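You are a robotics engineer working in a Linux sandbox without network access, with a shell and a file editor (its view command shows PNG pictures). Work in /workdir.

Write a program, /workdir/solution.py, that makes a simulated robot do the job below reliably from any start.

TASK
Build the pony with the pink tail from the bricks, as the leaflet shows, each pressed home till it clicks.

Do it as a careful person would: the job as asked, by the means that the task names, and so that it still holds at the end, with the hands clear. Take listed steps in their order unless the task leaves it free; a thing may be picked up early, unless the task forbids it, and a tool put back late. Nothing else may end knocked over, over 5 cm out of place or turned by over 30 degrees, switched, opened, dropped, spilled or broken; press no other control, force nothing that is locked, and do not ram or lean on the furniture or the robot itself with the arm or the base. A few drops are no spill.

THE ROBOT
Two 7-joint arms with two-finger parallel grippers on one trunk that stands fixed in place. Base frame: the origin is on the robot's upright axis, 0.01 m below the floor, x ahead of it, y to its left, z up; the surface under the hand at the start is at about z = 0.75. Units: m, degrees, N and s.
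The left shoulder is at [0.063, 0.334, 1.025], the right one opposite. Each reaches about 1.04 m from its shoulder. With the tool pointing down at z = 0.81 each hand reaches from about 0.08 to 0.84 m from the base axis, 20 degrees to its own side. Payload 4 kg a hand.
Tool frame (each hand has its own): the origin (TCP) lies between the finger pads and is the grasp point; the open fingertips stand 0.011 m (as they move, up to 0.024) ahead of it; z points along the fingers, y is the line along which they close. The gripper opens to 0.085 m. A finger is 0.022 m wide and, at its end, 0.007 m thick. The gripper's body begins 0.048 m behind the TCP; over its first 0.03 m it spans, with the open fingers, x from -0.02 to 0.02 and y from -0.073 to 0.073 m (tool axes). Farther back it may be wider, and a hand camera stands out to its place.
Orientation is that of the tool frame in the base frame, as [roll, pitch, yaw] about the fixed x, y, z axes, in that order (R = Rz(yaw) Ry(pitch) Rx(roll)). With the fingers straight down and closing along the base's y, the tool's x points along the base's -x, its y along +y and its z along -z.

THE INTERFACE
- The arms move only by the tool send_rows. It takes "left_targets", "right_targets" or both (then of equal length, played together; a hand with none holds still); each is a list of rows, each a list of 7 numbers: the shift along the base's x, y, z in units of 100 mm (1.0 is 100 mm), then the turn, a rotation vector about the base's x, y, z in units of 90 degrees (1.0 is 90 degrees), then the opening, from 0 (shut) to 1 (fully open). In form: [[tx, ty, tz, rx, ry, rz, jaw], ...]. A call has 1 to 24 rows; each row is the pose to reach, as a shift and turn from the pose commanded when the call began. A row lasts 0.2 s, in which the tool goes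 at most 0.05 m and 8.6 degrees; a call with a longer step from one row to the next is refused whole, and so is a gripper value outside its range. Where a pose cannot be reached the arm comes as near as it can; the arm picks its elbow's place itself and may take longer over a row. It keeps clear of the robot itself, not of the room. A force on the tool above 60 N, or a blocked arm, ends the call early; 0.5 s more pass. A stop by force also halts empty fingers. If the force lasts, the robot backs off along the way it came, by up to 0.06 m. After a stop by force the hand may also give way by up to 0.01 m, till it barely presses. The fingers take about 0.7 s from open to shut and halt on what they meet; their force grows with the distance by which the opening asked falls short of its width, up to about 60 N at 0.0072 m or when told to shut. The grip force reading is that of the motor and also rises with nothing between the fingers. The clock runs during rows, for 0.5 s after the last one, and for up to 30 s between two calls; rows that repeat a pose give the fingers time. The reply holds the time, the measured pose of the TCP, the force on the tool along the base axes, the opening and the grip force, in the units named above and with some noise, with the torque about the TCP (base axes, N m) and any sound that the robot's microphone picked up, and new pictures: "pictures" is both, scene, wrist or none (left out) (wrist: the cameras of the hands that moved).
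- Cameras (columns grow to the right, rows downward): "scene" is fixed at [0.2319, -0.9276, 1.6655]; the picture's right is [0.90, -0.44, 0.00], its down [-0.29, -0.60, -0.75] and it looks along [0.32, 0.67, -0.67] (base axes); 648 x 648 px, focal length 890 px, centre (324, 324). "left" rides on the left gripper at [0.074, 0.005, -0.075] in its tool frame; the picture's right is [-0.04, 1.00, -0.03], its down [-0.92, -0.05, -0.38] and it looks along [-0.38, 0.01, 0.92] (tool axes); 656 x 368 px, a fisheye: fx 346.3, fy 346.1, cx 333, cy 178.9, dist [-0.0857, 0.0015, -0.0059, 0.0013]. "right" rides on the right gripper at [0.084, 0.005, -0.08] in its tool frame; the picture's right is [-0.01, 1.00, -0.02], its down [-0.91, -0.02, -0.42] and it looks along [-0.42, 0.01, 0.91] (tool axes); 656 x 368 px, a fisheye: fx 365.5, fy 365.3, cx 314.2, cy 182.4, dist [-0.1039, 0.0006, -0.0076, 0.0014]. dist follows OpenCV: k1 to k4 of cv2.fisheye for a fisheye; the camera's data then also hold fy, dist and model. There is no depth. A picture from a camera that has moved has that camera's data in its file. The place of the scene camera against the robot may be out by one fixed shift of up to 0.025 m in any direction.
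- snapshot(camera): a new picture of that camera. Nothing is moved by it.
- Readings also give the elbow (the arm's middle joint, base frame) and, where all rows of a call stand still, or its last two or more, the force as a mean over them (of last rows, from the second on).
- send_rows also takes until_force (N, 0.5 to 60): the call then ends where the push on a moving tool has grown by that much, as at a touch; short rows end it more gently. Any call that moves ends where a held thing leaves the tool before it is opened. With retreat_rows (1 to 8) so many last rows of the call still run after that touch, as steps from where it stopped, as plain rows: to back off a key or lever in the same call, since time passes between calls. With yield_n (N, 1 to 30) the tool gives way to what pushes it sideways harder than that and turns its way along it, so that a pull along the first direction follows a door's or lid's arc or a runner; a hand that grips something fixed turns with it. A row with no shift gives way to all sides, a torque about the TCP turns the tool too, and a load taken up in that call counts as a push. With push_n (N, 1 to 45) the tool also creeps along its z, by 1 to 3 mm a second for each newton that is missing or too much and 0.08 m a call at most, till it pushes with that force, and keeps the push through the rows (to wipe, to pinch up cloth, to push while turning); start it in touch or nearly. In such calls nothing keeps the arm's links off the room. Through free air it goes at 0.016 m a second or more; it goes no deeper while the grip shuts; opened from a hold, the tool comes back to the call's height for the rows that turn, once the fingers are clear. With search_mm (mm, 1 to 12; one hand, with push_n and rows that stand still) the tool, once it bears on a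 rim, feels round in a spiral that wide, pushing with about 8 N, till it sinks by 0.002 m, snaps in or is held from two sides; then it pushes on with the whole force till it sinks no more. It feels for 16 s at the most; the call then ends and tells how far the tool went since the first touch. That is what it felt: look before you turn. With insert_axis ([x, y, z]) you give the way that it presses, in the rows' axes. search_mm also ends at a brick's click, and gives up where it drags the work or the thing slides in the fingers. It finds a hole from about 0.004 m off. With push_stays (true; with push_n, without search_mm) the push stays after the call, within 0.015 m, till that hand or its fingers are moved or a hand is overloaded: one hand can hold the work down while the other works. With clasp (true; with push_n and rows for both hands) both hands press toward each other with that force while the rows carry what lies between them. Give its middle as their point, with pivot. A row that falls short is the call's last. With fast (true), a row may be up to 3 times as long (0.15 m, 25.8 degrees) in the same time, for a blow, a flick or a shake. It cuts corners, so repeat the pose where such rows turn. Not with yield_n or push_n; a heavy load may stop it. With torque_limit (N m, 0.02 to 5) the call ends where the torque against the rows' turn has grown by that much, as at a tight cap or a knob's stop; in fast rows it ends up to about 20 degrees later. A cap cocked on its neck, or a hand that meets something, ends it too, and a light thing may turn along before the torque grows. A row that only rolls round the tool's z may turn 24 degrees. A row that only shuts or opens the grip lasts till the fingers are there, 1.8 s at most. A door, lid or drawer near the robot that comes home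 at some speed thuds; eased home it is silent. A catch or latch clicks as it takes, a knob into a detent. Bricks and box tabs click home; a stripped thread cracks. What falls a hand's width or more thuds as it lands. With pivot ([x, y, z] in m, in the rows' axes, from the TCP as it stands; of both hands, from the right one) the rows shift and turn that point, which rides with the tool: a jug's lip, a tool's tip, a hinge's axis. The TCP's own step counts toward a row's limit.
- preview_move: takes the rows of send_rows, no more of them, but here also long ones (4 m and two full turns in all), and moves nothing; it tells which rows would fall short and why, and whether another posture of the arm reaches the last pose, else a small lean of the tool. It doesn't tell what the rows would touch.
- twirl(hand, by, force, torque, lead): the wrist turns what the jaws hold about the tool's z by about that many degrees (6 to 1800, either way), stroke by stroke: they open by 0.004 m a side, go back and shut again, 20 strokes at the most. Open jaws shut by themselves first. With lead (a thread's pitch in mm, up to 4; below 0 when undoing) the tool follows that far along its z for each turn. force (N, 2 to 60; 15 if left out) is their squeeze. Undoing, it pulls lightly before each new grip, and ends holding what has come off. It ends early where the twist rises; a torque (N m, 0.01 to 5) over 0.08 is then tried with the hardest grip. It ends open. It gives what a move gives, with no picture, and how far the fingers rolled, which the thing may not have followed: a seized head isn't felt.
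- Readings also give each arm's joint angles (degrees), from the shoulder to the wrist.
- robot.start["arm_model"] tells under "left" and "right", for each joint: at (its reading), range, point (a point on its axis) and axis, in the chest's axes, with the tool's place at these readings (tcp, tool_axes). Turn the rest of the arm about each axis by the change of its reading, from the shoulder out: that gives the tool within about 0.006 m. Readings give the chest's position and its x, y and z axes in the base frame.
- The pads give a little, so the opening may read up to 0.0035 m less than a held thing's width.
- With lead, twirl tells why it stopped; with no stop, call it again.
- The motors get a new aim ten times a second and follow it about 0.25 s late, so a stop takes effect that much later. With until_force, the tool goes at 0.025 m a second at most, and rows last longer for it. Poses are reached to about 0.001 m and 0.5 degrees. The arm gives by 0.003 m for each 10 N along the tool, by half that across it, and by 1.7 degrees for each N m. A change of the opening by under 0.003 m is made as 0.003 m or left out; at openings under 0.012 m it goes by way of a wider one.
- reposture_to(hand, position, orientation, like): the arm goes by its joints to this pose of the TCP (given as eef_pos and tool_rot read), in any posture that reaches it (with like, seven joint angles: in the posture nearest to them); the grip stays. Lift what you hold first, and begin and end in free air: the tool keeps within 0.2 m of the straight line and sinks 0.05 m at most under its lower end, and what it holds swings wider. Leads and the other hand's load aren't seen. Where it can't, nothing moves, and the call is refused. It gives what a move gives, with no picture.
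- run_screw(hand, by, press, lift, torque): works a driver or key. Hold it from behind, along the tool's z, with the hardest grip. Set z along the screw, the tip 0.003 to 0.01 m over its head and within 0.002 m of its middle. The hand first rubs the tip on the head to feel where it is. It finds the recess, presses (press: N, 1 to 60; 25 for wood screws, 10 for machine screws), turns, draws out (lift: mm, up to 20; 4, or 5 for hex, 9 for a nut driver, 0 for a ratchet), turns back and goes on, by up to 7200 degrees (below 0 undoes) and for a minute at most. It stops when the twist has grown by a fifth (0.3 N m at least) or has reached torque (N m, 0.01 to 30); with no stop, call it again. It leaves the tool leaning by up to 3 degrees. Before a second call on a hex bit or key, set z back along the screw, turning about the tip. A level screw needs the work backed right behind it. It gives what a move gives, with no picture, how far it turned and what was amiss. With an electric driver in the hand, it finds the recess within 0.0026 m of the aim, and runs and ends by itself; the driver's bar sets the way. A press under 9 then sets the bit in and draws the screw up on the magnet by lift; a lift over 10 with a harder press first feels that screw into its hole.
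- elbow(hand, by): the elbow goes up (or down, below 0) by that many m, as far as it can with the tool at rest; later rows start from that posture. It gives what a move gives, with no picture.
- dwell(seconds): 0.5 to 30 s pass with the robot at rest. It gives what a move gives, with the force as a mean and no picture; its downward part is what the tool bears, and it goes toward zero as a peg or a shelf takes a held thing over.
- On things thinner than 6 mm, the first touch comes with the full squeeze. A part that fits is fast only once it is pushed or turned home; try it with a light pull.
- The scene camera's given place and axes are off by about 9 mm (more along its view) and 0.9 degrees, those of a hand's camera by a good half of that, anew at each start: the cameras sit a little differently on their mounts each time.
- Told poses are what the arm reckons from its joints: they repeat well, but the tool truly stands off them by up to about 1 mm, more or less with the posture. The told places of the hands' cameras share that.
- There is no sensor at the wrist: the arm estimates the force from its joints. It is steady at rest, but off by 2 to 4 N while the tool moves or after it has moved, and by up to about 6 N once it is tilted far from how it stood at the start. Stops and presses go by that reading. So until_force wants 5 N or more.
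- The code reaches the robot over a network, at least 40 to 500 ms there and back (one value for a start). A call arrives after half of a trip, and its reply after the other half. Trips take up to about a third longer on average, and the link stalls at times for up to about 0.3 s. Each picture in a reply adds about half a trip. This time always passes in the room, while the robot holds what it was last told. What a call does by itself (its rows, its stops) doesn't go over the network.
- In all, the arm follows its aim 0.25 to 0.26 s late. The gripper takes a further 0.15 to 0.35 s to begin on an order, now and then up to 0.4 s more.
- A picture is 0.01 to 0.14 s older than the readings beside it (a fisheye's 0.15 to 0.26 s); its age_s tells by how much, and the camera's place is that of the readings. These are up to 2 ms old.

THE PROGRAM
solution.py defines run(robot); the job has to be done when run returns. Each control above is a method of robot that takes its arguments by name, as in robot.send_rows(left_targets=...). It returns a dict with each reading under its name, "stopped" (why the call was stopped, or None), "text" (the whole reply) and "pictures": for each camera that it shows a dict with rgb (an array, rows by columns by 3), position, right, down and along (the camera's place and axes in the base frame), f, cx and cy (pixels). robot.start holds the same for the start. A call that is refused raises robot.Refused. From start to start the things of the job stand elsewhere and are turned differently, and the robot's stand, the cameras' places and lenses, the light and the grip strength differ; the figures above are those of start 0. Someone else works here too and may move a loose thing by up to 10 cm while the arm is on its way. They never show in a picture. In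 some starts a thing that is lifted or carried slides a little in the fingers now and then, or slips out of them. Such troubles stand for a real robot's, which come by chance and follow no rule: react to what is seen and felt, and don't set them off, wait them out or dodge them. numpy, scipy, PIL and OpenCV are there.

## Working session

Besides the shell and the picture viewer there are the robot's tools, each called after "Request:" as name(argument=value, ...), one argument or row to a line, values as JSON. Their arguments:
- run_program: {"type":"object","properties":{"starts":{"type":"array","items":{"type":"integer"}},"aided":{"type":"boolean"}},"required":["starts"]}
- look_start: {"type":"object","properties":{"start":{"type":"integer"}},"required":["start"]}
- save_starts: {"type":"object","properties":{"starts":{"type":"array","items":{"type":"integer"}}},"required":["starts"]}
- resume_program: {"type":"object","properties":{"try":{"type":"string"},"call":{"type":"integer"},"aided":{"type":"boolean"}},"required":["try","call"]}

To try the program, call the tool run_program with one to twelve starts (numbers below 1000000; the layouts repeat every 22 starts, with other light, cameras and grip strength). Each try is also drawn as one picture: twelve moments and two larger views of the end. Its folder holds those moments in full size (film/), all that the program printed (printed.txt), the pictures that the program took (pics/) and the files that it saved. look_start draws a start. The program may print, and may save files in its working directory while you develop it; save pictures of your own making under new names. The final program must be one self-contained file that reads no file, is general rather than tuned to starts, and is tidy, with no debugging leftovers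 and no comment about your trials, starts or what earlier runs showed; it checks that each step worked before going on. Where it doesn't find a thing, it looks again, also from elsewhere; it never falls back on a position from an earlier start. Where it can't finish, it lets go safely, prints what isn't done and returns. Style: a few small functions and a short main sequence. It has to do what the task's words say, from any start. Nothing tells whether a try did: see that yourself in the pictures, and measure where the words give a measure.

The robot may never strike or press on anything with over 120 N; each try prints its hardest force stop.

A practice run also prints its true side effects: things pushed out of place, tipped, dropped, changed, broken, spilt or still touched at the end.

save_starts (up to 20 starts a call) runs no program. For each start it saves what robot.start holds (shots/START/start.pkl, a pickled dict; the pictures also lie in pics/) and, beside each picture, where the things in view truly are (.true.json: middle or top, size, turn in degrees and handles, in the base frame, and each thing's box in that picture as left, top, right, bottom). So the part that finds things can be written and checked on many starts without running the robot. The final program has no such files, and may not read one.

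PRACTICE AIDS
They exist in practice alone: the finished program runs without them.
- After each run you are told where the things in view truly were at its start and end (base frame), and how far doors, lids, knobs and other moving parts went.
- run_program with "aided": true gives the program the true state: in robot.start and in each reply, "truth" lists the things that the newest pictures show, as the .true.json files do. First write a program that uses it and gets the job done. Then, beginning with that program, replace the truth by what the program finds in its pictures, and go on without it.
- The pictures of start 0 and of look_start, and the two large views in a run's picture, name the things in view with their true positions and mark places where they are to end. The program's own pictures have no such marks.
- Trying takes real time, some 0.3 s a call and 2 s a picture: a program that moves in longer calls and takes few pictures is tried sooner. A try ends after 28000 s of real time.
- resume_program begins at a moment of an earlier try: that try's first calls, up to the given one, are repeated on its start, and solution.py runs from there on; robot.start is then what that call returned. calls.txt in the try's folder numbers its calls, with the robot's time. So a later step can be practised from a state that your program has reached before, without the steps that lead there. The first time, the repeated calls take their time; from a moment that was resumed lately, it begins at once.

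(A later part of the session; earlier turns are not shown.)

```bash
cd /workdir && wc -l dev/*.py && cat dev/p1.py
```

```text
    41 dev/base.py
     9 dev/calls.py
    15 dev/cmd.py
    36 dev/common.py
    64 dev/dbg.py
    29 dev/hand0.py
    30 dev/leaf0.py
    10 dev/mont.py
   563 dev/p1.py
   490 dev/p1_old.py
   227 dev/p2.py
   359 dev/p3.py
    19 dev/presses.py
  1149 dev/sol.py
    16 dev/t_cal.py
    16 dev/t_close.py
    14 dev/t_clut.py
    20 dev/t_corner.py
    17 dev/t_det.py
    21 dev/t_leaf.py
    17 dev/t_peg.py
    27 dev/t_plan.py
     5 dev/t_view.py
    91 dev/vis0.py
  3285 total
"""Builds the brick pony on the green base plate, step by step as its leaflet shows.

Poses are 4 x 4 matrices in the robot's base frame. A piece's origin is the middle of its underside.
"""
from dataclasses import dataclass
from functools import lru_cache
from itertools import combinations, permutations, product

import cv2
import numpy as np
from numpy.linalg import inv, norm
from scipy.optimize import least_squares
from scipy.spatial.transform import Rotation

# ---------------------------------------------------------------- the kit

PITCH, BRICK, PLATE, SLOPE_LIP = 0.016, 0.0192, 0.0064, 0.0034
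STUD_HEIGHT, STUD_RADIUS, DOT_RADIUS = 0.0042, 0.0048, 0.0029
UP = np.array([0.0, 0.0, 1.0])


@dataclass(frozen=True)
class Shape:
    name: str
    cols: int
    rows: int
    height: float
    period: int  # degrees after which it looks the same again; 0 if it always does
    round: bool = False

    @property
    def half(self):
        return np.array([self.cols * PITCH - 0.0005, self.rows * PITCH - 0.0005, self.height]) / 2

    @property
    def studs(self):
        cols = {"tile": [], "slope": [1]}.get(self.name, range(self.cols))
        return [np.array([i - (self.cols - 1) / 2, j - (self.rows - 1) / 2, 0]) * PITCH
                for i in cols for j in range(self.rows)]


BASE = Shape("base plate", 10, 6, PLATE, 180)
SQUARE = Shape("2x2 brick", 2, 2, BRICK, 90)
HEAD = Shape("2x3 brick", 3, 2, BRICK, 180)
BEAM = Shape("2x6 brick", 6, 2, BRICK, 180)
ROUND = Shape("round brick", 2, 2, BRICK, 90, round=True)
SLOPE = Shape("slope", 2, 2, BRICK, 360)
FLAT = Shape("plate", 2, 2, PLATE, 90)
TILE = Shape("tile", 2, 2, PLATE, 90)
PEG = Shape("1x1 round brick", 1, 1, BRICK, 0, round=True)

# Colour, shape, then the middle's column and row on the base and the level in plate heights.
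# Columns run from tail to head, rows from the leaflet's lower side to its upper one.
PONY = [
    ("pink", ROUND, 1.5, 2.5, 0), ("purple", SQUARE, 3.5, 2.5, 0), ("purple", SQUARE, 7.5, 2.5, 0),
    ("pink", ROUND, 1.5, 2.5, 3), ("white", SQUARE, 3.5, 2.5, 3), ("white", SQUARE, 7.5, 2.5, 3),
    ("pink", SLOPE, 1.5, 2.5, 6), ("white", BEAM, 5.5, 2.5, 6),
    ("teal", FLAT, 5.5, 2.5, 9), ("white", SLOPE, 3.5, 2.5, 9), ("white", SQUARE, 7.5, 2.5, 9),
    ("white", SQUARE, 7.5, 2.5, 12), ("yellow", TILE, 5.5, 2.5, 10),
    ("white", HEAD, 8, 2.5, 15),
    ("pink", SLOPE, 7.5, 2.5, 18),
]
# The two ears and the three flowers; which colour goes where is read from the leaflet.
PEG_PLACES = [(8, 3, 21), (8, 2, 21), (9, 5, 0), (5, 0, 0), (0, 0, 0)]
PEG_COLOURS = ("red", "red", "yellow", "yellow", "blue")
KIT = [part[:2] for part in PONY] + [(colour, PEG) for colour in PEG_COLOURS]


# ---------------------------------------------------------------- geometry

def pose(at=(0, 0, 0), yaw=0.0, pitch=0.0, roll=0.0):
    matrix = np.eye(4)
    matrix[:3, :3] = Rotation.from_euler("xyz", [roll, pitch, yaw], degrees=True).as_matrix()
    matrix[:3, 3] = at
    return matrix


def small_move(values):
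    """The pose for a shift and a rotation vector."""
    matrix = pose(values[:3])
    matrix[:3, :3] = Rotation.from_rotvec(values[3:6]).as_matrix()
    return matrix


def shifted(matrix, by):
    return pose(by) @ matrix


def apply(matrix, points):
    return np.asarray(points) @ matrix[:3, :3].T + matrix[:3, 3]


def unit(vectors):
    return vectors / (norm(vectors, axis=-1, keepdims=True) + 1e-12)


def wrap(angle, period=360):
    return (angle + period / 2) % period - period / 2


def yaw_of(matrix):
    return np.degrees(np.arctan2(matrix[1, 0], matrix[0, 0]))


def turn_between(start, end):
    return Rotation.from_matrix(end[:3, :3] @ start[:3, :3].T).as_rotvec(degrees=True)


def distance(a, b):
    return norm(a[:3, 3] - b[:3, 3])


def circle(count):
    angles = np.arange(count) * 2 * np.pi / count
    return np.column_stack([np.cos(angles), np.sin(angles), np.zeros(count)])


def lattice(low, high, step):
    """Points that fill a box, its corners among them."""
    return np.array(list(product(*(np.linspace(a, b, int((b - a) / step) + 2) for a, b in zip(low, high)))))


@lru_cache(maxsize=None)
def body_points(shape):
    """Points that stand for the shape when room is measured."""
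    points = lattice(shape.half * [-1, -1, 0], shape.half * [1, 1, 2], 0.012)
    if shape.round:
        points = np.vstack([circle(12) * shape.half[0] + z * UP for z in np.linspace(0, shape.height, 3)])
    if shape is SLOPE:
        points[:, 2] = np.minimum(points[:, 2], shape.height + points[:, 0])
    return np.vstack([points, *(stud + (shape.height + STUD_HEIGHT) * UP for stud in shape.studs)])


@dataclass(eq=False)
class Piece:
    colour: str
    shape: Shape
    place: np.ndarray

    def __str__(self):
        return f"{self.colour} {self.shape.name}"

    def at(self, place):
        return Piece(self.colour, self.shape, place)

    @property
    def kind(self):
        return self.colour, self.shape

    @property
    def middle(self):
        return apply(self.place, self.shape.half[2] * UP)

    @property
    def points(self):
        return apply(self.place, body_points(self.shape))

    def gap(self, points):
        """How far the points are from the box round the piece's body."""
        local = apply(inv(self.place), points) - self.shape.half[2] * UP
        return norm(np.maximum(np.abs(local) - self.shape.half, 0), axis=-1)


# ---------------------------------------------------------------- edge models of the pieces

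CREASE, RIM, DOT = range(3)  # a sharp edge, a round side's outline, the dark dot on a stud


def line_edge(a, b, normal, other, kind=CREASE):
    """Samples of an edge: place, tangent, the normals of both faces, kind and length."""
    length = norm(b - a)
    count = max(1, round(length / 0.002))
    return [[*(a + (b - a) * (i + 0.5) / count), *unit(b - a), *normal, *other, kind, length / count]
            for i in range(count)]


def circle_edge(centre, radius, normal, kind=CREASE):
    count = max(12, round(radius / 0.00032))
    return [[*(centre + radius * out), -out[1], out[0], 0, *normal, *(normal if kind == DOT else out),
             kind, 2 * np.pi * radius / count] for out in circle(count)]


def cylinder_edges(foot, radius, height):
    samples = circle_edge(foot + height * UP, radius, UP)
    ring = circle(72 if radius > STUD_RADIUS else 24)
    for i in range(0, len(ring), 2):
        start = foot + radius * ring[i]
        samples += line_edge(start, start + height * UP, ring[i - 1], ring[i + 1], RIM)
    return samples


def block_edges(shape):
    (x, y, _), top = shape.half, shape.height
    left = [(0, top), (-x, SLOPE_LIP)] if shape is SLOPE else [(-x, top)]
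    corners = np.array([(u, 0, z) for u, z in [(-x, 0), (x, 0), (x, top), *left]])
    side = np.array([0.0, 1.0, 0.0])
    normals = unit(np.cross(side, np.roll(corners, -1, axis=0) - corners))
    samples = []
    for i, corner in enumerate(corners):
        samples += line_edge(corner - y * side, corner + y * side, normals[i - 1], normals[i])
        for out in (side, -side):
            samples += line_edge(corners[i - 1] + y * out, corner + y * out, normals[i - 1], out)
    return samples


@lru_cache(maxsize=None)
def edge_model(shape):
    if shape.round:
        radius = shape.half[0]
        samples = cylinder_edges(0 * UP, radius, shape.height) + circle_edge(0 * UP, radius, -UP)
    else:
        samples = block_edges(shape)
    for stud in shape.studs:
        foot = stud + shape.height * UP
        samples += circle_edge(foot + STUD_HEIGHT * UP, DOT_RADIUS, UP, DOT)
        samples += cylinder_edges(foot, STUD_RADIUS, STUD_HEIGHT)
    return np.array(samples)


def visible_edges(shape, place, eye):
    """Points, tangents, lengths, and masks for dots and for stud sides, of the edges seen from eye."""
    model = edge_model(shape)
    sight = unit(apply(inv(place), eye) - model[:, :3])
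    first, second = (np.sum(sight * model[:, i:i + 3], axis=1) > 0 for i in (6, 9))
    dot, stud = model[:, 12] == DOT, model[:, 2] > shape.height + 1e-6
    seen = np.where(model[:, 12] == RIM, first ^ second, first | second)
    seen &= ~stud | (sight[:, 2] > np.where(dot, 0.35, -0.2))
    model = model[seen]
    return apply(place, model[:, :3]), model[:, 3:6] @ place[:3, :3].T, model[:, 13], dot[seen], (stud & ~dot)[seen]


# ---------------------------------------------------------------- seeing

class View:
    """A hand camera's picture; mount corrects the camera's told place."""

    def __init__(self, picture, mount):
        self.rgb = picture["rgb"]
        self.log = cv2.GaussianBlur(np.log(self.rgb.astype(np.float32) + 12), (0, 0), 0.6)
        self.focal = np.array([picture["f"], picture["fy"]])
        self.centre = np.array([picture["cx"], picture["cy"]])
        self.lens = [*picture["dist"][::-1], 1]
        self.told = np.eye(4)
        self.told[:3] = np.column_stack([picture[key] for key in ("right", "down", "along", "position")])
        self.pose = self.told @ mount
        self.hide([])

    def hide(self, bodies):
        """From now on, leaves out the lens's dark corners and what these sets of points cover."""
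        self.clear = np.zeros(self.rgb.shape[:2], np.uint8)
        cv2.circle(self.clear, self.centre.astype(int), int(0.46 * self.rgb.shape[1]), 1, -1)
        for points in bodies:
            cv2.fillConvexPoly(self.clear, cv2.convexHull(self.project(points).astype(np.int32)), 0)
        self.clear = cv2.erode(self.clear, np.ones((7, 7)), borderValue=0)

    @property
    def eye(self):
        return self.pose[:3, 3]

    def project(self, points):
        local = (points - self.eye) @ self.pose[:3, :3]
        radius = np.hypot(local[..., 0], local[..., 1]) + 1e-12
        angle = np.minimum(np.arctan2(radius, local[..., 2]), 1.3)
        scale = angle * np.polyval(self.lens, angle ** 2) / radius
        return local[..., :2] * scale[..., None] * self.focal + self.centre

    def rays(self, pixels):
        flat = (np.asarray(pixels) - self.centre) / self.focal
        angles = np.linspace(0, 1.3, 300)
        angle = np.interp(norm(flat, axis=-1), angles * np.polyval(self.lens, angles ** 2), angles)
        local = np.concatenate([unit(flat) * np.sin(angle)[..., None], np.cos(angle)[..., None]], axis=-1)
        return local @ self.pose[:3, :3].T

    def on_level(self, pixels, z):
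        rays = self.rays(pixels)
        return self.eye + rays * ((z - self.eye[2]) / np.minimum(rays[..., 2:], -0.01))
< truncated lines 326-334 >
..., None, cv2.INTER_CUBIC, borderMode=cv2.BORDER_REPLICATE)

    def pixel_size(self, point):
        return norm(point - self.eye) / self.focal[0]


GAMMA = 1.5
FAINT = 0.03  # change of log brightness per pixel below which an edge hardly counts


def level_grid(centre, count, step):
    offsets = (np.arange(count) - (count - 1) / 2) * step
    return centre + np.dstack([*np.meshgrid(offsets, offsets), np.zeros((count, count))])


def search(view, shape, guesses, reach):
    """The guesses, each shifted along the table by up to reach to where it fits best, the likeliest first."""
    cell = 0.001
    centre = apply(guesses[0], shape.half[2] * UP)
    size, slack = int((norm(shape.half) + 0.016) / cell), int(reach / cell)
    grid = level_grid(centre, 2 * (2 * (size + slack) + 1), cell / 2)
    dy, dx = np.gradient(view.sample(grid), cell / 2 / view.pixel_size(centre), axis=(0, 1))
    xx, yy, xy = (np.mean(a * b, axis=2) for a, b in ((dx, dx), (dy, dy), (dx, dy)))
    power = xx + yy + FAINT ** 2
    field = np.dstack([(xx - yy) / power, 2 * xy / power, np.full_like(xx, -0.1)]) * view.shows(grid)[..., None]
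    field = cv2.resize(cv2.GaussianBlur(field.astype(np.float32), (0, 0), 1), None, fx=0.5, fy=0.5)
    results = []
    for guess in guesses:
        points, tangents, lengths, _, _ = visible_edges(shape, guess, view.eye)
        sight = points - view.eye
        flat = view.eye + sight * (centre[2] - view.eye[2]) / sight[:, 2:]
        x, y = np.clip(np.round((flat - centre)[:, :2] / cell).astype(int), -size, size).T + size
        nx, ny = unit(np.cross(sight, tangents)[:, :2]).T
        template = np.zeros((2 * size + 1, 2 * size + 1, 3), np.float32)
        np.add.at(template, (y, x), np.column_stack([nx * nx - ny * ny, 2 * nx * ny, nx ** 0]) * lengths[:, None])
        _, best, _, (x, y) = cv2.minMaxLoc(cv2.matchTemplate(field, template, cv2.TM_CCORR))
        results.append((best, shifted(guess, [(x - slack) * cell, (y - slack) * cell, 0])))
    return [place for _, place in sorted(results, key=lambda result: -result[0])]


def edge_offsets(view, points, across, dots, reach):
    """How far from each point, along across, the picture has its edge, and how clear that is."""
    steps = np.linspace(-reach, reach, 18)
    step = steps[1] - steps[0]
    light = np.exp(GAMMA * view.sample(points[:, None] + across[:, None] * steps[:, None]))
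    slope = np.diff(light, axis=1) / light.mean(axis=(1, 2), keepdims=True) * view.pixel_size(points[0]) / step / GAMMA
    strength = np.sqrt(np.mean(np.where(dots[:, None, None], np.maximum(slope, 0), slope) ** 2, axis=2))
    inner = strength[:, 1:-1]
    peaks = inner * ((inner > strength[:, :-2]) & (inner >= strength[:, 2:]))
    best, each = np.argmax(peaks * np.exp(-np.linspace(-0.8, 0.8, 15) ** 2), axis=1), np.arange(len(points))
    before, at, after = (strength[each, best + i] for i in range(3))
    fraction = 0.5 * (after - before) / np.maximum(2 * at - before - after, 1e-6)
    clarity = peaks[each, best] ** 2
    return (best - 7 + np.clip(fraction, -1, 1)) * step, clarity / (clarity + FAINT ** 2)


ON_TABLE = (0.01, 0.01, 0.0002, 1e-5, 1e-5, 0.2)  # how far a pose may be off: shifts (m), then turns (rad)
ON_ANY_LEVEL = (0.01, 0.01, 0.01, 1e-5, 1e-5, 0.2)
ANYHOW = (0.01, 0.01, 0.01, 0.1, 0.1, 0.2)


def refine(view, shape, place, play=ON_TABLE, heading=0.0):
    """Pulls the shape's edges onto those of the picture; play is given in axes turned to the heading."""
    axes = np.kron(np.eye(2), pose(yaw=heading)[:3, :3])
    moved, stiffness = np.zeros(6), axes @ np.diag(np.array(play) ** -2.0) @ axes.T
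    pixel = view.pixel_size(place[:3, 3])
    for reach, noise in zip((2.2, 2.2, 1.8, 1.5, 1.2, 1.2), (0.8, 0.5, 0.3, 0.2, 0.15, 0.15)):
        reach, noise = max(reach / 1000, 2 * pixel), max(noise / 1000, 0.4 * pixel)
        points, tangents, _, dots, stud_sides = visible_edges(shape, place, view.eye)
        across = unit(np.cross(points - view.eye, tangents))
        offsets, clarity = edge_offsets(view, points, across, dots, reach)
        clarity *= view.shows(points) * np.where(stud_sides, 0.1, 1)
        pivot = apply(place, shape.half[2] * UP)
        effect = np.hstack([across, np.cross(points - pivot, across)])
        move = np.zeros(6)
        for _ in range(4):
            weighted = effect.T * clarity / (noise ** 2 + (effect @ move - offsets) ** 2) / 10
            move = np.linalg.solve(weighted @ effect + stiffness, weighted @ offsets - stiffness @ moved)
        moved += move
        place = pose(pivot) @ small_move(move) @ pose(-pivot) @ place
    return place


def support(view, shape, place):
    """How well the picture shows the shape's edges there; 1 at most."""
    points, tangents, lengths, _, _ = visible_edges(shape, place, view.eye)
    across = unit(np.cross(points - view.eye, tangents))
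    along = unit(np.cross(points - view.eye, across))
    probes = np.stack([across, -across, along, -along], axis=1) * view.pixel_size(place[:3, 3]) / 2
    values = view.sample(points[:, None] + probes)
    over, beside = (np.mean((values[:, i] - values[:, i + 1]) ** 2, axis=1) for i in (0, 2))
    votes = (over - beside) / (over + beside + FAINT ** 2)
    lengths = lengths * view.shows(points)
    return votes @ lengths / (lengths.sum() + 0.005)


def fit(view, shape, guesses, reach, play=ON_TABLE):
    places = [refine(view, shape, place, play) for place in search(view, shape, guesses, reach)[:3]]
    return max(places, key=lambda place: support(view, shape, place))


TINTS = {"white": (-0.1, 0.03), "pink": (0.32, 0.25), "purple": (0.15, 0.65), "teal": (-1.0, 0.07),
         "yellow": (0.2, -1.0), "red": (0.95, 0.0), "blue": (-0.55, 0.65), "green": (-0.7, -0.45)}


def tint(log_rgb):
    """Colour without brightness: log of red and of blue over green."""
    return log_rgb[..., ::2] - log_rgb[..., 1:2]


def colour_doubts(tints):
    """For each colour, how much farther the tints are from it than from the nearest one."""
    gaps = {name: norm(tints - value, axis=-1) for name, value in TINTS.items()}
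    return {name: gap - np.min(list(gaps.values()), axis=0) for name, gap in gaps.items()}


def is_green(log_rgb):
    return np.all(tint(log_rgb) < [-0.27, -0.08], axis=-1)


def outlines(mask, least):
    found = cv2.findContours(mask.astype(np.uint8), cv2.RETR_EXTERNAL, cv2.CHAIN_APPROX_NONE)[0]
    return sorted((c[:, 0] for c in found if cv2.contourArea(c) >= least), key=cv2.contourArea, reverse=True)


# ---------------------------------------------------------------- finding the base plate

def base_guesses(view, table):
    """Rough poses for green patches of the base plate's size; table is the rough height of its foot."""
    for outline in outlines(is_green(cv2.GaussianBlur(view.log, (0, 0), 1)), 3000):
        rim = view.on_level(outline, table + PLATE)
        (x, y), sides, yaw = cv2.minAreaRect(rim[:, :2].astype(np.float32))
        scale = 2 * BASE.half[:2].sum() / sum(sides)
        if 0.75 < scale < 1.25:
            middle = view.eye + scale * ([x, y, table + PLATE] - view.eye) - PLATE * UP
            yield pose(middle, yaw + 90 * (sides[0] < sides[1]))


def fit_base(view, guess, play):
    """The base plate's pose near the guess, or None where its studs or its outline don't bear it out."""
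    guesses = [guess @ pose(yaw=turn) for turn in np.linspace(-4.5, 4.5, 7)]
    place = refine(view, BASE, fit(view, BASE, guesses, 0.007, np.minimum(play, ON_ANY_LEVEL)), play)
    grid = level_grid(PLATE * UP, 28, PITCH / 2)
    green, seen = is_green(view.sample(apply(place, grid))), view.shows(apply(place, grid))
    wrong = [np.sum(seen & (green != np.all(np.abs(grid[..., :2] - slip) < BASE.half[:2], axis=2)))
             for slip in [(0, 0), *circle(4)[:, :2] * PITCH]]
    return place if wrong[0] < min(wrong[1:]) + 5 and support(view, BASE, place) > 0.5 else None


def solve_mount(sightings):
    """From pairs of told camera pose and seen base pose: mount correction, base pose, worst misfit (m)."""
    def misfits(values):
        mount, base = small_move(values), pose(values[6:9], values[9])
        seen = [told @ mount @ inv(told) @ place for told, place in sightings]
        return np.array([[*(place - base)[:3, 3], *turn_between(base, place) * 0.0015] for place in seen])

    def residuals(values):
        return np.concatenate([misfits(values).ravel() / 0.0002, values[:3] / 0.005, values[3:6] / 0.008])

    last = sightings[-1][1]
    values = least_squares(residuals, [0] * 6 + [*last[:3, 3], yaw_of(last)], x_scale="jac", loss="soft_l1").x
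    return small_move(values), pose(values[6:9], values[9]), np.abs(misfits(values)).max()


# ---------------------------------------------------------------- finding the loose pieces

def likeness(view, piece):
    """Support for the piece by its edges, less the doubt about its colour."""
    rings = piece.middle + circle(16) * piece.shape.half[1] * [[[0.3]], [[0.55]]]
    doubts = colour_doubts(np.median(tint(view.sample(rings)), axis=(0, 1)))
    return support(view, piece.shape, piece.place) - doubts[piece.colour]


def shows_whole(view, piece):
    return view.shows(piece.points).all()


def busy_spots(view, table):
    """Places just over the table round which the picture has edges in all directions."""
    grid = level_grid(np.array([*view.eye[:2], table + 0.012]), 440, 0.001)
    dy, dx = np.gradient(view.sample(grid), axis=(0, 1))
    xx, yy, xy = (np.mean(a * b, axis=2) for a, b in ((dx, dx), (dy, dy), (dx, dy)))
    weight = view.shows(grid) / (xx + yy + 0.08 ** 2)
    xx, yy, xy = (cv2.GaussianBlur(part * weight, (0, 0), 11) for part in (xx, yy, xy))
    busy = xx + yy - np.hypot(xx - yy, 2 * xy)
    return grid[(busy == cv2.dilate(busy, np.ones((15, 15)))) & (busy > 0.03)]


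def fit_at(view, kind, spot, reach):
    guesses = [pose(spot, yaw) for yaw in range(0, kind[1].period or 1, 6 if kind[1] is BEAM else 15)]
    return Piece(*kind, fit(view, kind[1], guesses, reach))


def sightings(view, spot, kinds, table):
    """The pieces of these kinds that the picture seems to show at the spot."""
    doubts = colour_doubts(tint(view.sample(spot + circle(8)[None] * 0.006)))
    foot = [*spot[:2], table]
    kinds = [kind for kind in kinds if np.median(doubts[kind[0]]) < 0.15]
    if support(view, SQUARE, fit_at(view, ("white", SQUARE), foot, 0.016).place) < 0.3:
        kinds = [kind for kind in kinds if kind[0] != "white"]
    pieces = [fit_at(view, kind, foot, max(kind[1].half[0], 0.012)) for kind in kinds]
    return [piece for piece in pieces if shows_whole(view, piece) and likeness(view, piece) > 0.45]


def spots_to_examine(views, table, known):
    """Each busy spot with the two views that have it most squarely below them."""
    pairs = [(view, spot) for view in views for spot in busy_spots(view, table)
             if spot[0] > 0.42 and abs(spot[1]) < 0.55 and all(piece.gap(spot) > 0.006 for piece in known)]
    chosen = []
    for view, spot in sorted(pairs, key=lambda pair: norm(pair[0].eye - pair[1])):
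        if view.shows(spot + circle(8) * 0.025).all() and sum(norm(spot - other) < 0.02 for _, other in chosen) < 2:
            chosen.append((view, spot))
    return chosen


def find_pieces(views, wanted, table, known):
    """Those of the wanted kinds of pieces on which two pictures agree, clear of the known pieces."""
    rated = []
    for view, spot in spots_to_examine(views, table, known):
        for piece in sightings(view, spot, set(wanted), table):
            second = max((likeness(other, piece.at(refine(other, piece.shape, piece.place)))
                          for other in views if other is not view and shows_whole(other, piece)), default=0)
            if second > 0.35:
                size = visible_edges(piece.shape, piece.place, view.eye)[2].sum()
                rated.append(((likeness(view, piece) + second - 0.7) * size, piece))
    found, wanted = [], list(wanted)
    for _, piece in sorted(rated, key=lambda entry: -entry[0]):
        apart = all(min(piece.gap(other.middle), other.gap(piece.middle)) > 0.006 for other in found + known)
        if apart and piece.kind in wanted:
            found.append(piece)
            wanted.remove(piece.kind)
    return found


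# ---------------------------------------------------------------- reading the leaflet

PANEL_HEIGHTS = np.array([[0.021], [0.021], [0.068], [0.068]])  # of the corners of its picture from above


def corner_rays(view, outline):
    """Rays to the corners of the four-sided figure round an outline, from the lower left one anticlockwise."""
    local = view.rays(outline) @ view.pose[:3, :3]
    hull = cv2.convexHull((1000 * local[:, :2] / local[:, 2:]).astype(np.float32))
    corners = cv2.approxPolyN(hull, 4).reshape(-1, 2) / 1000
    right, down = (corners - corners.mean(axis=0)).T
    return np.insert(corners[np.argsort(np.arctan2(-down, right))], 2, 1, axis=1) @ view.pose[:3, :3].T


def panels(view, table):
    """The leaflet's picture from above, if it shows: its size in pixels, its corners, its colours stud by stud."""
    for outline in outlines(is_green(view.log) | (norm(tint(view.log) - TINTS["white"], axis=2) > 0.4), 1200):
        rays = corner_rays(view, outline)
        weights = np.linalg.lstsq(np.column_stack([-rays[0], rays[1], rays[3]]), rays[2])[0]
        origin, right, top = rays[[0, 1, 3]] * weights[:, None]
        across, up = np.meshgrid((np.arange(50) + 0.5) / 50, (np.arange(30) + 0.5) / 30)
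        flat = view.sample(view.eye + origin + across[..., None] * (right - origin) + up[..., None] * (top - origin))
        cells = tint(cv2.blur(flat, (3, 3))[2::5, 2::5])
        doubts = colour_doubts(cells - cells[2:4, 3:5].mean(axis=(0, 1)) + TINTS["white"])
        pony = [doubts["pink"][2:4, 1:3], doubts["yellow"][2:4, 5:7], doubts["green"][[1, 4]]]
        if max(part.mean() for part in pony) < 0.1:
            corners = view.eye + rays * (table + PANEL_HEIGHTS - view.eye[2]) / rays[:, 2:]
            yield cv2.contourArea(outline), corners, doubts


def peg_colours(found):
    """The colours for PEG_PLACES that fit the sightings of the picture from above best."""
    def doubt(colours):
        return sum(size * doubts[colour][row, col]
                   for size, _, doubts in found for colour, (col, row, _) in zip(colours, PEG_PLACES))
    return min(permutations(PEG_COLOURS), key=doubt)


def leaflet_points(corners):
    """Points on the leaflet, which stands like a tent, from the corners of the picture at its lower right."""
    along = corners[1] + corners[2] - corners[0] - corners[3]
    foot = pose(corners[1] - PANEL_HEIGHTS[1] * UP, np.degrees(np.arctan2(along[1], along[0]))) @ pose([0, -0.012, 0])
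    sheet = lattice([-0.41, 0, 0], [0.015, 0.3, 0], 0.015)[::2]
    back = sheet[(sheet[:, 0] < -0.4) | (sheet[:, 0] > 0.01)]
    return np.vstack([apply(foot @ pose(roll=60), sheet), apply(foot @ pose([0, 0.2, 0], roll=100), back)])
```

```bash
cd /workdir && cat dev/p2.py && cat dev/dbg.py && cat dev/mk.sh
```

```text
# ---------------------------------------------------------------- the hands

FULL_OPENING = 0.085
REACH = 0.725  # from shoulder to wrist, with the elbow still a little bent
HAND_LENGTH, PAD = 0.309, 0.011  # wrist to TCP, and half a finger's width
LEANS = (-10, 0, 10, 18, 26, 34, 42, 50, 58)
EASY_POSTURE = [-15, 10, 0, 110, 0, 38, 0]


class Trouble(Exception):
    """A step didn't work out."""


def tool(at, heading, tilt):
    """The hand pointing down, then tilted to point toward the heading, with its camera on top."""
    return pose(at, heading, -tilt, 180)


def fingertip(opening):
    return np.sqrt(0.0571 ** 2 - (opening / 2 - 0.0049) ** 2) - 0.0328


@lru_cache(maxsize=None)
def hand_boxes(opening):
    """Lower and upper corners of boxes round the hand's +y half, the finger's parts first."""
    inner, tip = opening / 2 + 0.002, fingertip(opening)
    return np.array([
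        [(-PAD, inner, tip - 0.018), (PAD, inner + 0.009, tip)],
        [(-0.013, inner, tip - 0.036), (0.013, inner + 0.02, tip - 0.018)],
        [(-0.021, inner, -0.048), (0.021, inner + 0.034, tip - 0.036)],
        [(-0.021, 0, -0.078), (0.021, 0.068, -0.03)],
        [(-0.04, 0, -0.11), (0.04, 0.068, -0.075)],
        [(-0.065, 0, -0.125), (0.04, 0.027, -0.083)],
        [(0.04, 0, -0.125), (0.106, 0.02, -0.075)],
        [(0.04, 0, -0.178), (0.087, 0.048, -0.135)],
        [(-0.046, 0, -0.36), (0.046, 0.046, -0.11)]])


def room(hand, opening, points):
    """The least distance between the hand and the points."""
    local = apply(inv(hand), points)
    local[:, 1] = np.abs(local[:, 1])
    local = local[np.all((local > [-0.1, -1, -0.4]) & (local < [0.14, 0.11, 0.06]), axis=1), None]
    low, high = np.moveaxis(hand_boxes(opening), 1, 0)
    return norm(np.maximum(np.maximum(low - local, local - high), 0), axis=2).min(initial=0.035)


class Arm:
    def __init__(self, robot, name):
        self.robot, self.name = robot, name
        self.side = 1 if name == "left" else -1
        self.shoulder = np.array([0.063, 0.334 * self.side, 1.025])
        self.home = tool([0.5, 0.45 * self.side, 1.0], 0, 22)
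        self.mount = np.eye(4)
        self.opening = FULL_OPENING
        self.held = None  # the piece in the fingers, with its pose in the tool frame
        self.clicks = 0  # less the pops of pieces that came off again
        self.read(robot.start)
        self.aim = self.pose

    def read(self, reply):
        self.pose = pose(reply[f"{self.name}_eef_pos"], *reply[f"{self.name}_tool_rot"][::-1])
        self.width = reply[f"{self.name}_grip_width"]
        self.load = reply[f"{self.name}_contact_force"][2]
        heard = reply.get("heard") or ""
        self.clicks += heard.count("click") - heard.count("pop")
        return reply

    def heading(self, hand):
        """Where the hand is turned to, within the range that the wrist can wind through."""
        return wrap(np.degrees(np.arctan2(hand[0, 1], -hand[1, 1])) + 45 * self.side) - 45 * self.side

    def to_wrist(self, hand):
        return apply(hand, -HAND_LENGTH * UP) - self.shoulder

    def strain(self, hand):
        """A cost for bringing the hand there; infinite out of the arm's reach."""
        wrist = self.to_wrist(hand)
        twist = self.side * (self.heading(hand) - np.degrees(np.arctan2(wrist[1], wrist[0])))
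        bent_back = hand[:2, 2] @ unit(wrist[:2]) < 1.6 * norm(wrist) - 1.45
        if not 0.3 < norm(wrist) < REACH or not -150 < twist < 115 or bent_back or self.side * hand[1, 3] < -0.3:
            return np.inf
        return (max(0, norm(wrist) - 0.64) / 0.04) ** 2 + (twist / 100) ** 4

    def within_reach(self, hand):
        wrist = self.to_wrist(hand)
        return shifted(hand, unit(wrist * [1, 1, 0]) * min(0, REACH - 0.015 - norm(wrist)))

    def steps(self, start, end, step):
        shift, spin = (end - start)[:3, 3], self.heading(end) - self.heading(start)
        lean = turn_between(start, pose(yaw=-spin) @ end)
        count = int(max(norm(shift) / step, np.hypot(norm(lean), spin) / 7.5)) + 1
        return [pose(start[:3, 3] + shift * part, spin * part) @ small_move([0, 0, 0, *np.radians(lean) * part])
                @ shifted(start, -start[:3, 3]) for part in np.arange(1, count + 1) / count]

    def path(self, goals, step):
        return [hand for start, end in zip([self.aim, *goals], goals) for hand in self.steps(start, end, step)]

    def send(self, hands, **options):
        rows = [[*(hand - self.aim)[:3, 3] * 10, *turn_between(self.aim, hand) / 90, self.opening / FULL_OPENING]
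                for hand in hands]
        reply = self.read(self.robot.send_rows(**{f"{self.name}_targets": np.array(rows).tolist()}, **options))
        self.aim = self.pose if reply["stopped"] else hands[-1]
        return reply

    def move(self, *goals, step=0.035, **options):
        """Goes straight from goal to goal, and checks that the hand and what it holds have arrived."""
        path = self.path(goals, step)
        for first in range(0, len(path), 22):
            stopped = self.send(path[first:first + 22], **options)["stopped"]
            if stopped and "left the tool" in stopped and not self.held:
                return self.move(*goals, step=step, **options)
            if stopped:
                break
        if self.held and self.width < 0.004:
            raise Trouble(f"the {self.held} slipped out of the fingers")
        if distance(self.pose, goals[-1]) > 0.005 or norm(turn_between(self.pose, goals[-1])) > 3:
            raise Trouble(f"the {self.name} hand didn't get to its goal")

    def set_opening(self, opening):
        self.opening = opening
        self.send([self.aim] * 3)

    def press(self, force):
        """Bears down harder and harder, till a click or that force, then eases off; returns the lowest TCP height.

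        The arm gives mostly at its shoulder, so the aim swings about the shoulder to keep the hand level.
        """
        start, lowest, clicks = self.aim, self.pose[2, 3], self.clicks
        out = (start[:3, 3] - self.shoulder) * [1, 1, 0]
        swing = pose(self.shoulder) @ small_move([0, 0, 0, *np.cross(UP, out) * 0.004 / (out @ out)]) @ pose(-self.shoulder)
        for _ in range(12):
            level = small_move([0, 0, 0, *np.radians(turn_between(self.pose, start)) @ self.aim[:3, :3] / 2])
            if self.send([swing @ self.aim @ level] * 2)["stopped"]:
                return min(lowest, self.pose[2, 3])
            lowest = min(lowest, self.pose[2, 3])
            if self.clicks > clicks or self.load > force or lowest < start[2, 3] - 0.004:
                break
        self.send(self.path([shifted(start, (self.pose - start)[:3, 3])], 0.004))
        return lowest

    def go_home(self):
        """Swings the arm, in free air, into its easy posture."""
        angles = Rotation.from_matrix(self.home[:3, :3]).as_euler("xyz", degrees=True)
        self.read(self.robot.reposture_to(hand=self.name, position=self.home[:3, 3].tolist(),
                                          orientation=angles.tolist(), like=EASY_POSTURE))
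        self.aim = self.home if distance(self.pose, self.home) < 0.003 else self.pose

    def look(self):
        return View(self.send([self.aim] * 2, pictures="wrist")["pictures"][self.name], self.mount)

    def aimed_at(self, point, heading, tilt, away):
        """The hand's pose from which its camera has the point straight ahead, that far away."""
        return tool(point, heading, tilt) @ pose([0.38 * away - 0.08, 0, 0.078 - 0.925 * away])

    def bodies(self):
        """Sets of points for the fingers' parts and for what they hold."""
        parts = [lattice(*box, 1) * [1, sign, 1] for box in hand_boxes(self.width)[:3] for sign in (1, -1)]
        return [apply(self.pose, points) for points in parts + ([self.held.points] if self.held else [])]


# ---------------------------------------------------------------- choosing grips

@dataclass
class Hold:
    """An arm's grip on a piece that stands at some place."""
    cost: float
    arm: Arm
    place: np.ndarray
    grip: np.ndarray  # the tool's pose in the piece's frame
    width: float
    hover: np.ndarray  # the hand's pose from which it comes, and to which it goes back

    @property
    def hand(self):
        return self.place @ self.grip


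def upright_grip(shape, turn, lean):
    """The grip and its width, with the pads low on the piece but clear of studs below, and bearing on its middle."""
    width = 2 * shape.half[1 if turn % 180 == 0 else 0]
    clear, top = (0.0065 if shape.height == BRICK else 0.0008), shape.height
    if shape is SLOPE and turn % 180:
        clear, top = -0.0008, SLOPE_LIP
    pad = apply(tool([0, 0, 0], 0, lean), lattice([-PAD, 0, -0.03], [PAD, 0, 0], 0.001))
    rise = clear - pad[:, 2].min()
    ahead = -pad[pad[:, 2] + rise < top, 0].mean()
    return pose(yaw=turn) @ tool([ahead, 0, rise], 0, lean) @ pose(-fingertip(width) * UP), width


@lru_cache(maxsize=None)
def grips(shape, firm=False):
    """Kind, tool pose and width of the grips on a shape; grips of one kind differ only by the shape's symmetry."""
    turns = range(0, 360, 15 if shape is PEG else 180 if shape is BEAM or (shape is SLOPE and firm) else 90)
    return [((turn % (shape.period or 1), lean), *upright_grip(shape, turn, lean)) for turn in turns for lean in LEANS]


def touches(shape):
    """Like grips, for the shut fingers' lower edge on top of the piece."""
    top = np.mean(shape.studs, axis=0) * 0.75 + STUD_HEIGHT * UP if shape.studs else 0
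    return [((turn, lean), tool(top + shape.height * UP, turn, lean) @ pose([PAD * np.sign(lean), 0, -fingertip(0)]), 0)
            for turn in range(0, 360, 90) for lean in LEANS]


def holds(arms, piece, choices, obstacles, spare=0.014, from_above=False):
    """The cheapest hold on the piece for each arm and kind of grip, with room to open the fingers by spare."""
    best = {}
    obstacles = obstacles[norm(obstacles - piece.middle, axis=1) < 0.35]
    for arm, (kind, grip, width) in product(arms, choices):
        hand = piece.place @ grip
        back = 0.035 * UP if from_above else -0.065 * hand[:3, 2]
        way = [hand] + [shifted(hand, 0.01 * UP + part * back) for part in (0, 0.5, 1)]
        cost = max(map(arm.strain, way)) + ((np.degrees(np.arctan2(hand[2, 0], -hand[2, 2])) - 20) / 22) ** 2
        if cost < np.inf:
            least = min(room(spot, width + spare, obstacles) for spot in way)
            cost += 0.01 / (least + 0.0001) + 5 * (piece.shape is SLOPE and kind[0] % 180 != 0)
            if least > 0.001 and ((arm, kind) not in best or cost < best[arm, kind].cost):
                best[arm, kind] = Hold(cost, arm, piece.place, grip, width, way[-1])
    return best


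def cheapest_move(starts, ends):
    """Cost, first hold and last hold of the best move that keeps one grip throughout."""
    moves = [(starts[key].cost + ends[key].cost, starts[key], ends[key]) for key in starts if key in ends]
    return min(moves, key=lambda move: move[0], default=(np.inf, None, None))


# ---------------------------------------------------------------- DEV ONLY
import pickle, traceback, time
LOG = open('log.txt', 'w'); PICS = []; CALLS = []; LAST = {}
def log(*a): print(*a, file=LOG, flush=True)
def mm(v, n=1): return np.round(np.array(v) * 1000, n).tolist()
def eul(m): return np.round(Rotation.from_matrix(m[:3, :3]).as_euler('xyz', degrees=True), 1).tolist()
class Spy:
    def __init__(s, r): s.r = r; s.start = r.start; s.Refused = r.Refused; s.n = 0
    def __getattr__(s, name):
        def call(**kw):
            r = getattr(s.r, name)(**kw); s.n += 1; LAST['n'] = s.n
            h = kw.get('hand') or ('left' if 'left_targets' in kw else 'right')
            if h + '_eef_pos' not in r: return r
            o = {k: v for k, v in kw.items() if k in ('until_force', 'push_n', 'pictures')}
            log(f"   #{s.n} t{r['clock']} {name[:4]} {h[0]} {o} p{mm(r[h+'_eef_pos'])} F{r[h+'_contact_force']} w{r[h+'_grip_width']} j{[round(j) for j in r[h+'_joint angles']]} ez{r[h+'_elbow'][2]:.2f}", 'HEARD ' + r['heard'] if r.get('heard') else '', 'STOP ' + r['stopped'][:110] if r['stopped'] else {k: str(v)[:130] for k, v in r.items() if not k.startswith(('left', 'right', 'chest', 'stop')) and k not in ('text', 'pictures', 'truth', 'clock', 'heard')} or '')
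            CALLS.append((s.n, name, kw, {k: v for k, v in r.items() if k not in ('pictures', 'text', 'truth')}))
            for p in (r.get('pictures') or {}).values():
                PICS.append(dict({k: v for k, v in p.items() if k != 'rgb'}, n=s.n, hand=h, tcp=pose(r[h+'_eef_pos'], *r[h+'_tool_rot'][::-1]), width=r[h+'_grip_width'], truth=r.get('truth')))
            return r
        return call
def spy(name, before=None, after=None):
    f = globals()[name]
    def g(*a, **k):
        c = before(*a, **k) if before else None
        r = f(*a, **k)
        if after: after(r, c, *a, **k)
        return r
    globals()[name] = g
def note(*a): PICS[-1].setdefault('fits', []).append(a)
def hs(h): return f"{h.arm.name} az{h.arm.heading(h.hand):.0f} tilt{-eul(h.hand)[1]:.0f} reach{norm(h.arm.to_wrist(h.hand)):.3f} cost{h.cost:.1f} at{mm(h.place[:3,3],0)}"
spy('plan', after=lambda r, c, b, s, *a: log('PLAN', len(b.built), s, '|', hs(r[1]), '->', hs(r[2]), 'final' if r[3] else 'REGRASP'))
spy('solve_mount', after=lambda r, c, s: log('MOUNT', mm(r[0][:3, 3]), mm(r[1][:3, 3]), round(yaw_of(r[1]), 1), mm(r[2])))
spy('peg_colours', after=lambda r, c, f: log('PEGS', ''.join(c[0] for c in r), len(f)))
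spy('survey', lambda *a, **k: time.time(), lambda r, c, b, *a, **k: log('SURVEY', a, k, round(time.time() - c), 's missing', [(c, s.name) for c, s in b.missing()]))
def _held(r, c, arm, view, *a):
    w = arm.held.at(arm.pose @ arm.held.place); note(w.shape.name, w.place, view.pose)
    log('  held', mm(arm.held.place[:3, 3]), 'change', mm((arm.held.place - c)[:3, 3]), np.round(turn_between(c, arm.held.place), 1), 'like %.2f' % likeness(view, w))
spy('see_held', lambda arm, *a: arm.held.place, _held)
def _base(r, c, view, guess, play):
    note(BASE.name, guess if r is None else r, view.pose)
    log('  base', 'NONE sup %.2f' % support(view, BASE, refine(view, BASE, guess)) if r is None else f"{mm(r[:3, 3])} {yaw_of(r):.2f} change {mm((r - guess)[:3, 3])} sup {support(view, BASE, r):.2f}", 'seen %.2f' % view.shows(apply(guess, body_points(BASE))).mean())
spy('fit_base', after=_base)
spy('seated_hand', after=lambda r, c, *a: log('  seat', *mm(r[:3, 3])))
spy('put_finger_on', after=lambda r, c, b, p: log('FINGER', p, hs(r)))
_press = Arm.press
def press(s, f):
    log('  press'); r = _press(s, f); log('  pressed'); return r
Arm.press = press
_look = Arm.look
def look(s):
    v = _look(s); PICS[-1]['mount'] = s.mount; return v
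Arm.look = look
_init = Trouble.__init__
Trouble.__init__ = lambda s, *a: (log('TROUBLE', *a), _init(s, *a))[1]
_run = run
def run(robot):
    t = time.time()
    try: _run(Spy(robot))
    except BaseException: log('CRASH', traceback.format_exc())
    log('END', round(time.time() - t), 's', len(PICS), 'pics')
    pickle.dump((robot.start.get('arm_model'), CALLS), open('calls.pkl', 'wb'))
    pickle.dump(PICS, open('meta.pkl', 'wb'))
#!/bin/sh
# mk.sh [final]
cd /workdir; cat dev/p1.py dev/p2.py dev/p3.py > dev/sol.py
if [ "$1" = final ]; then cp dev/sol.py solution.py; else cat dev/sol.py dev/dbg.py > solution.py; fi
python -m py_compile solution.py && wc -l solution.py
```

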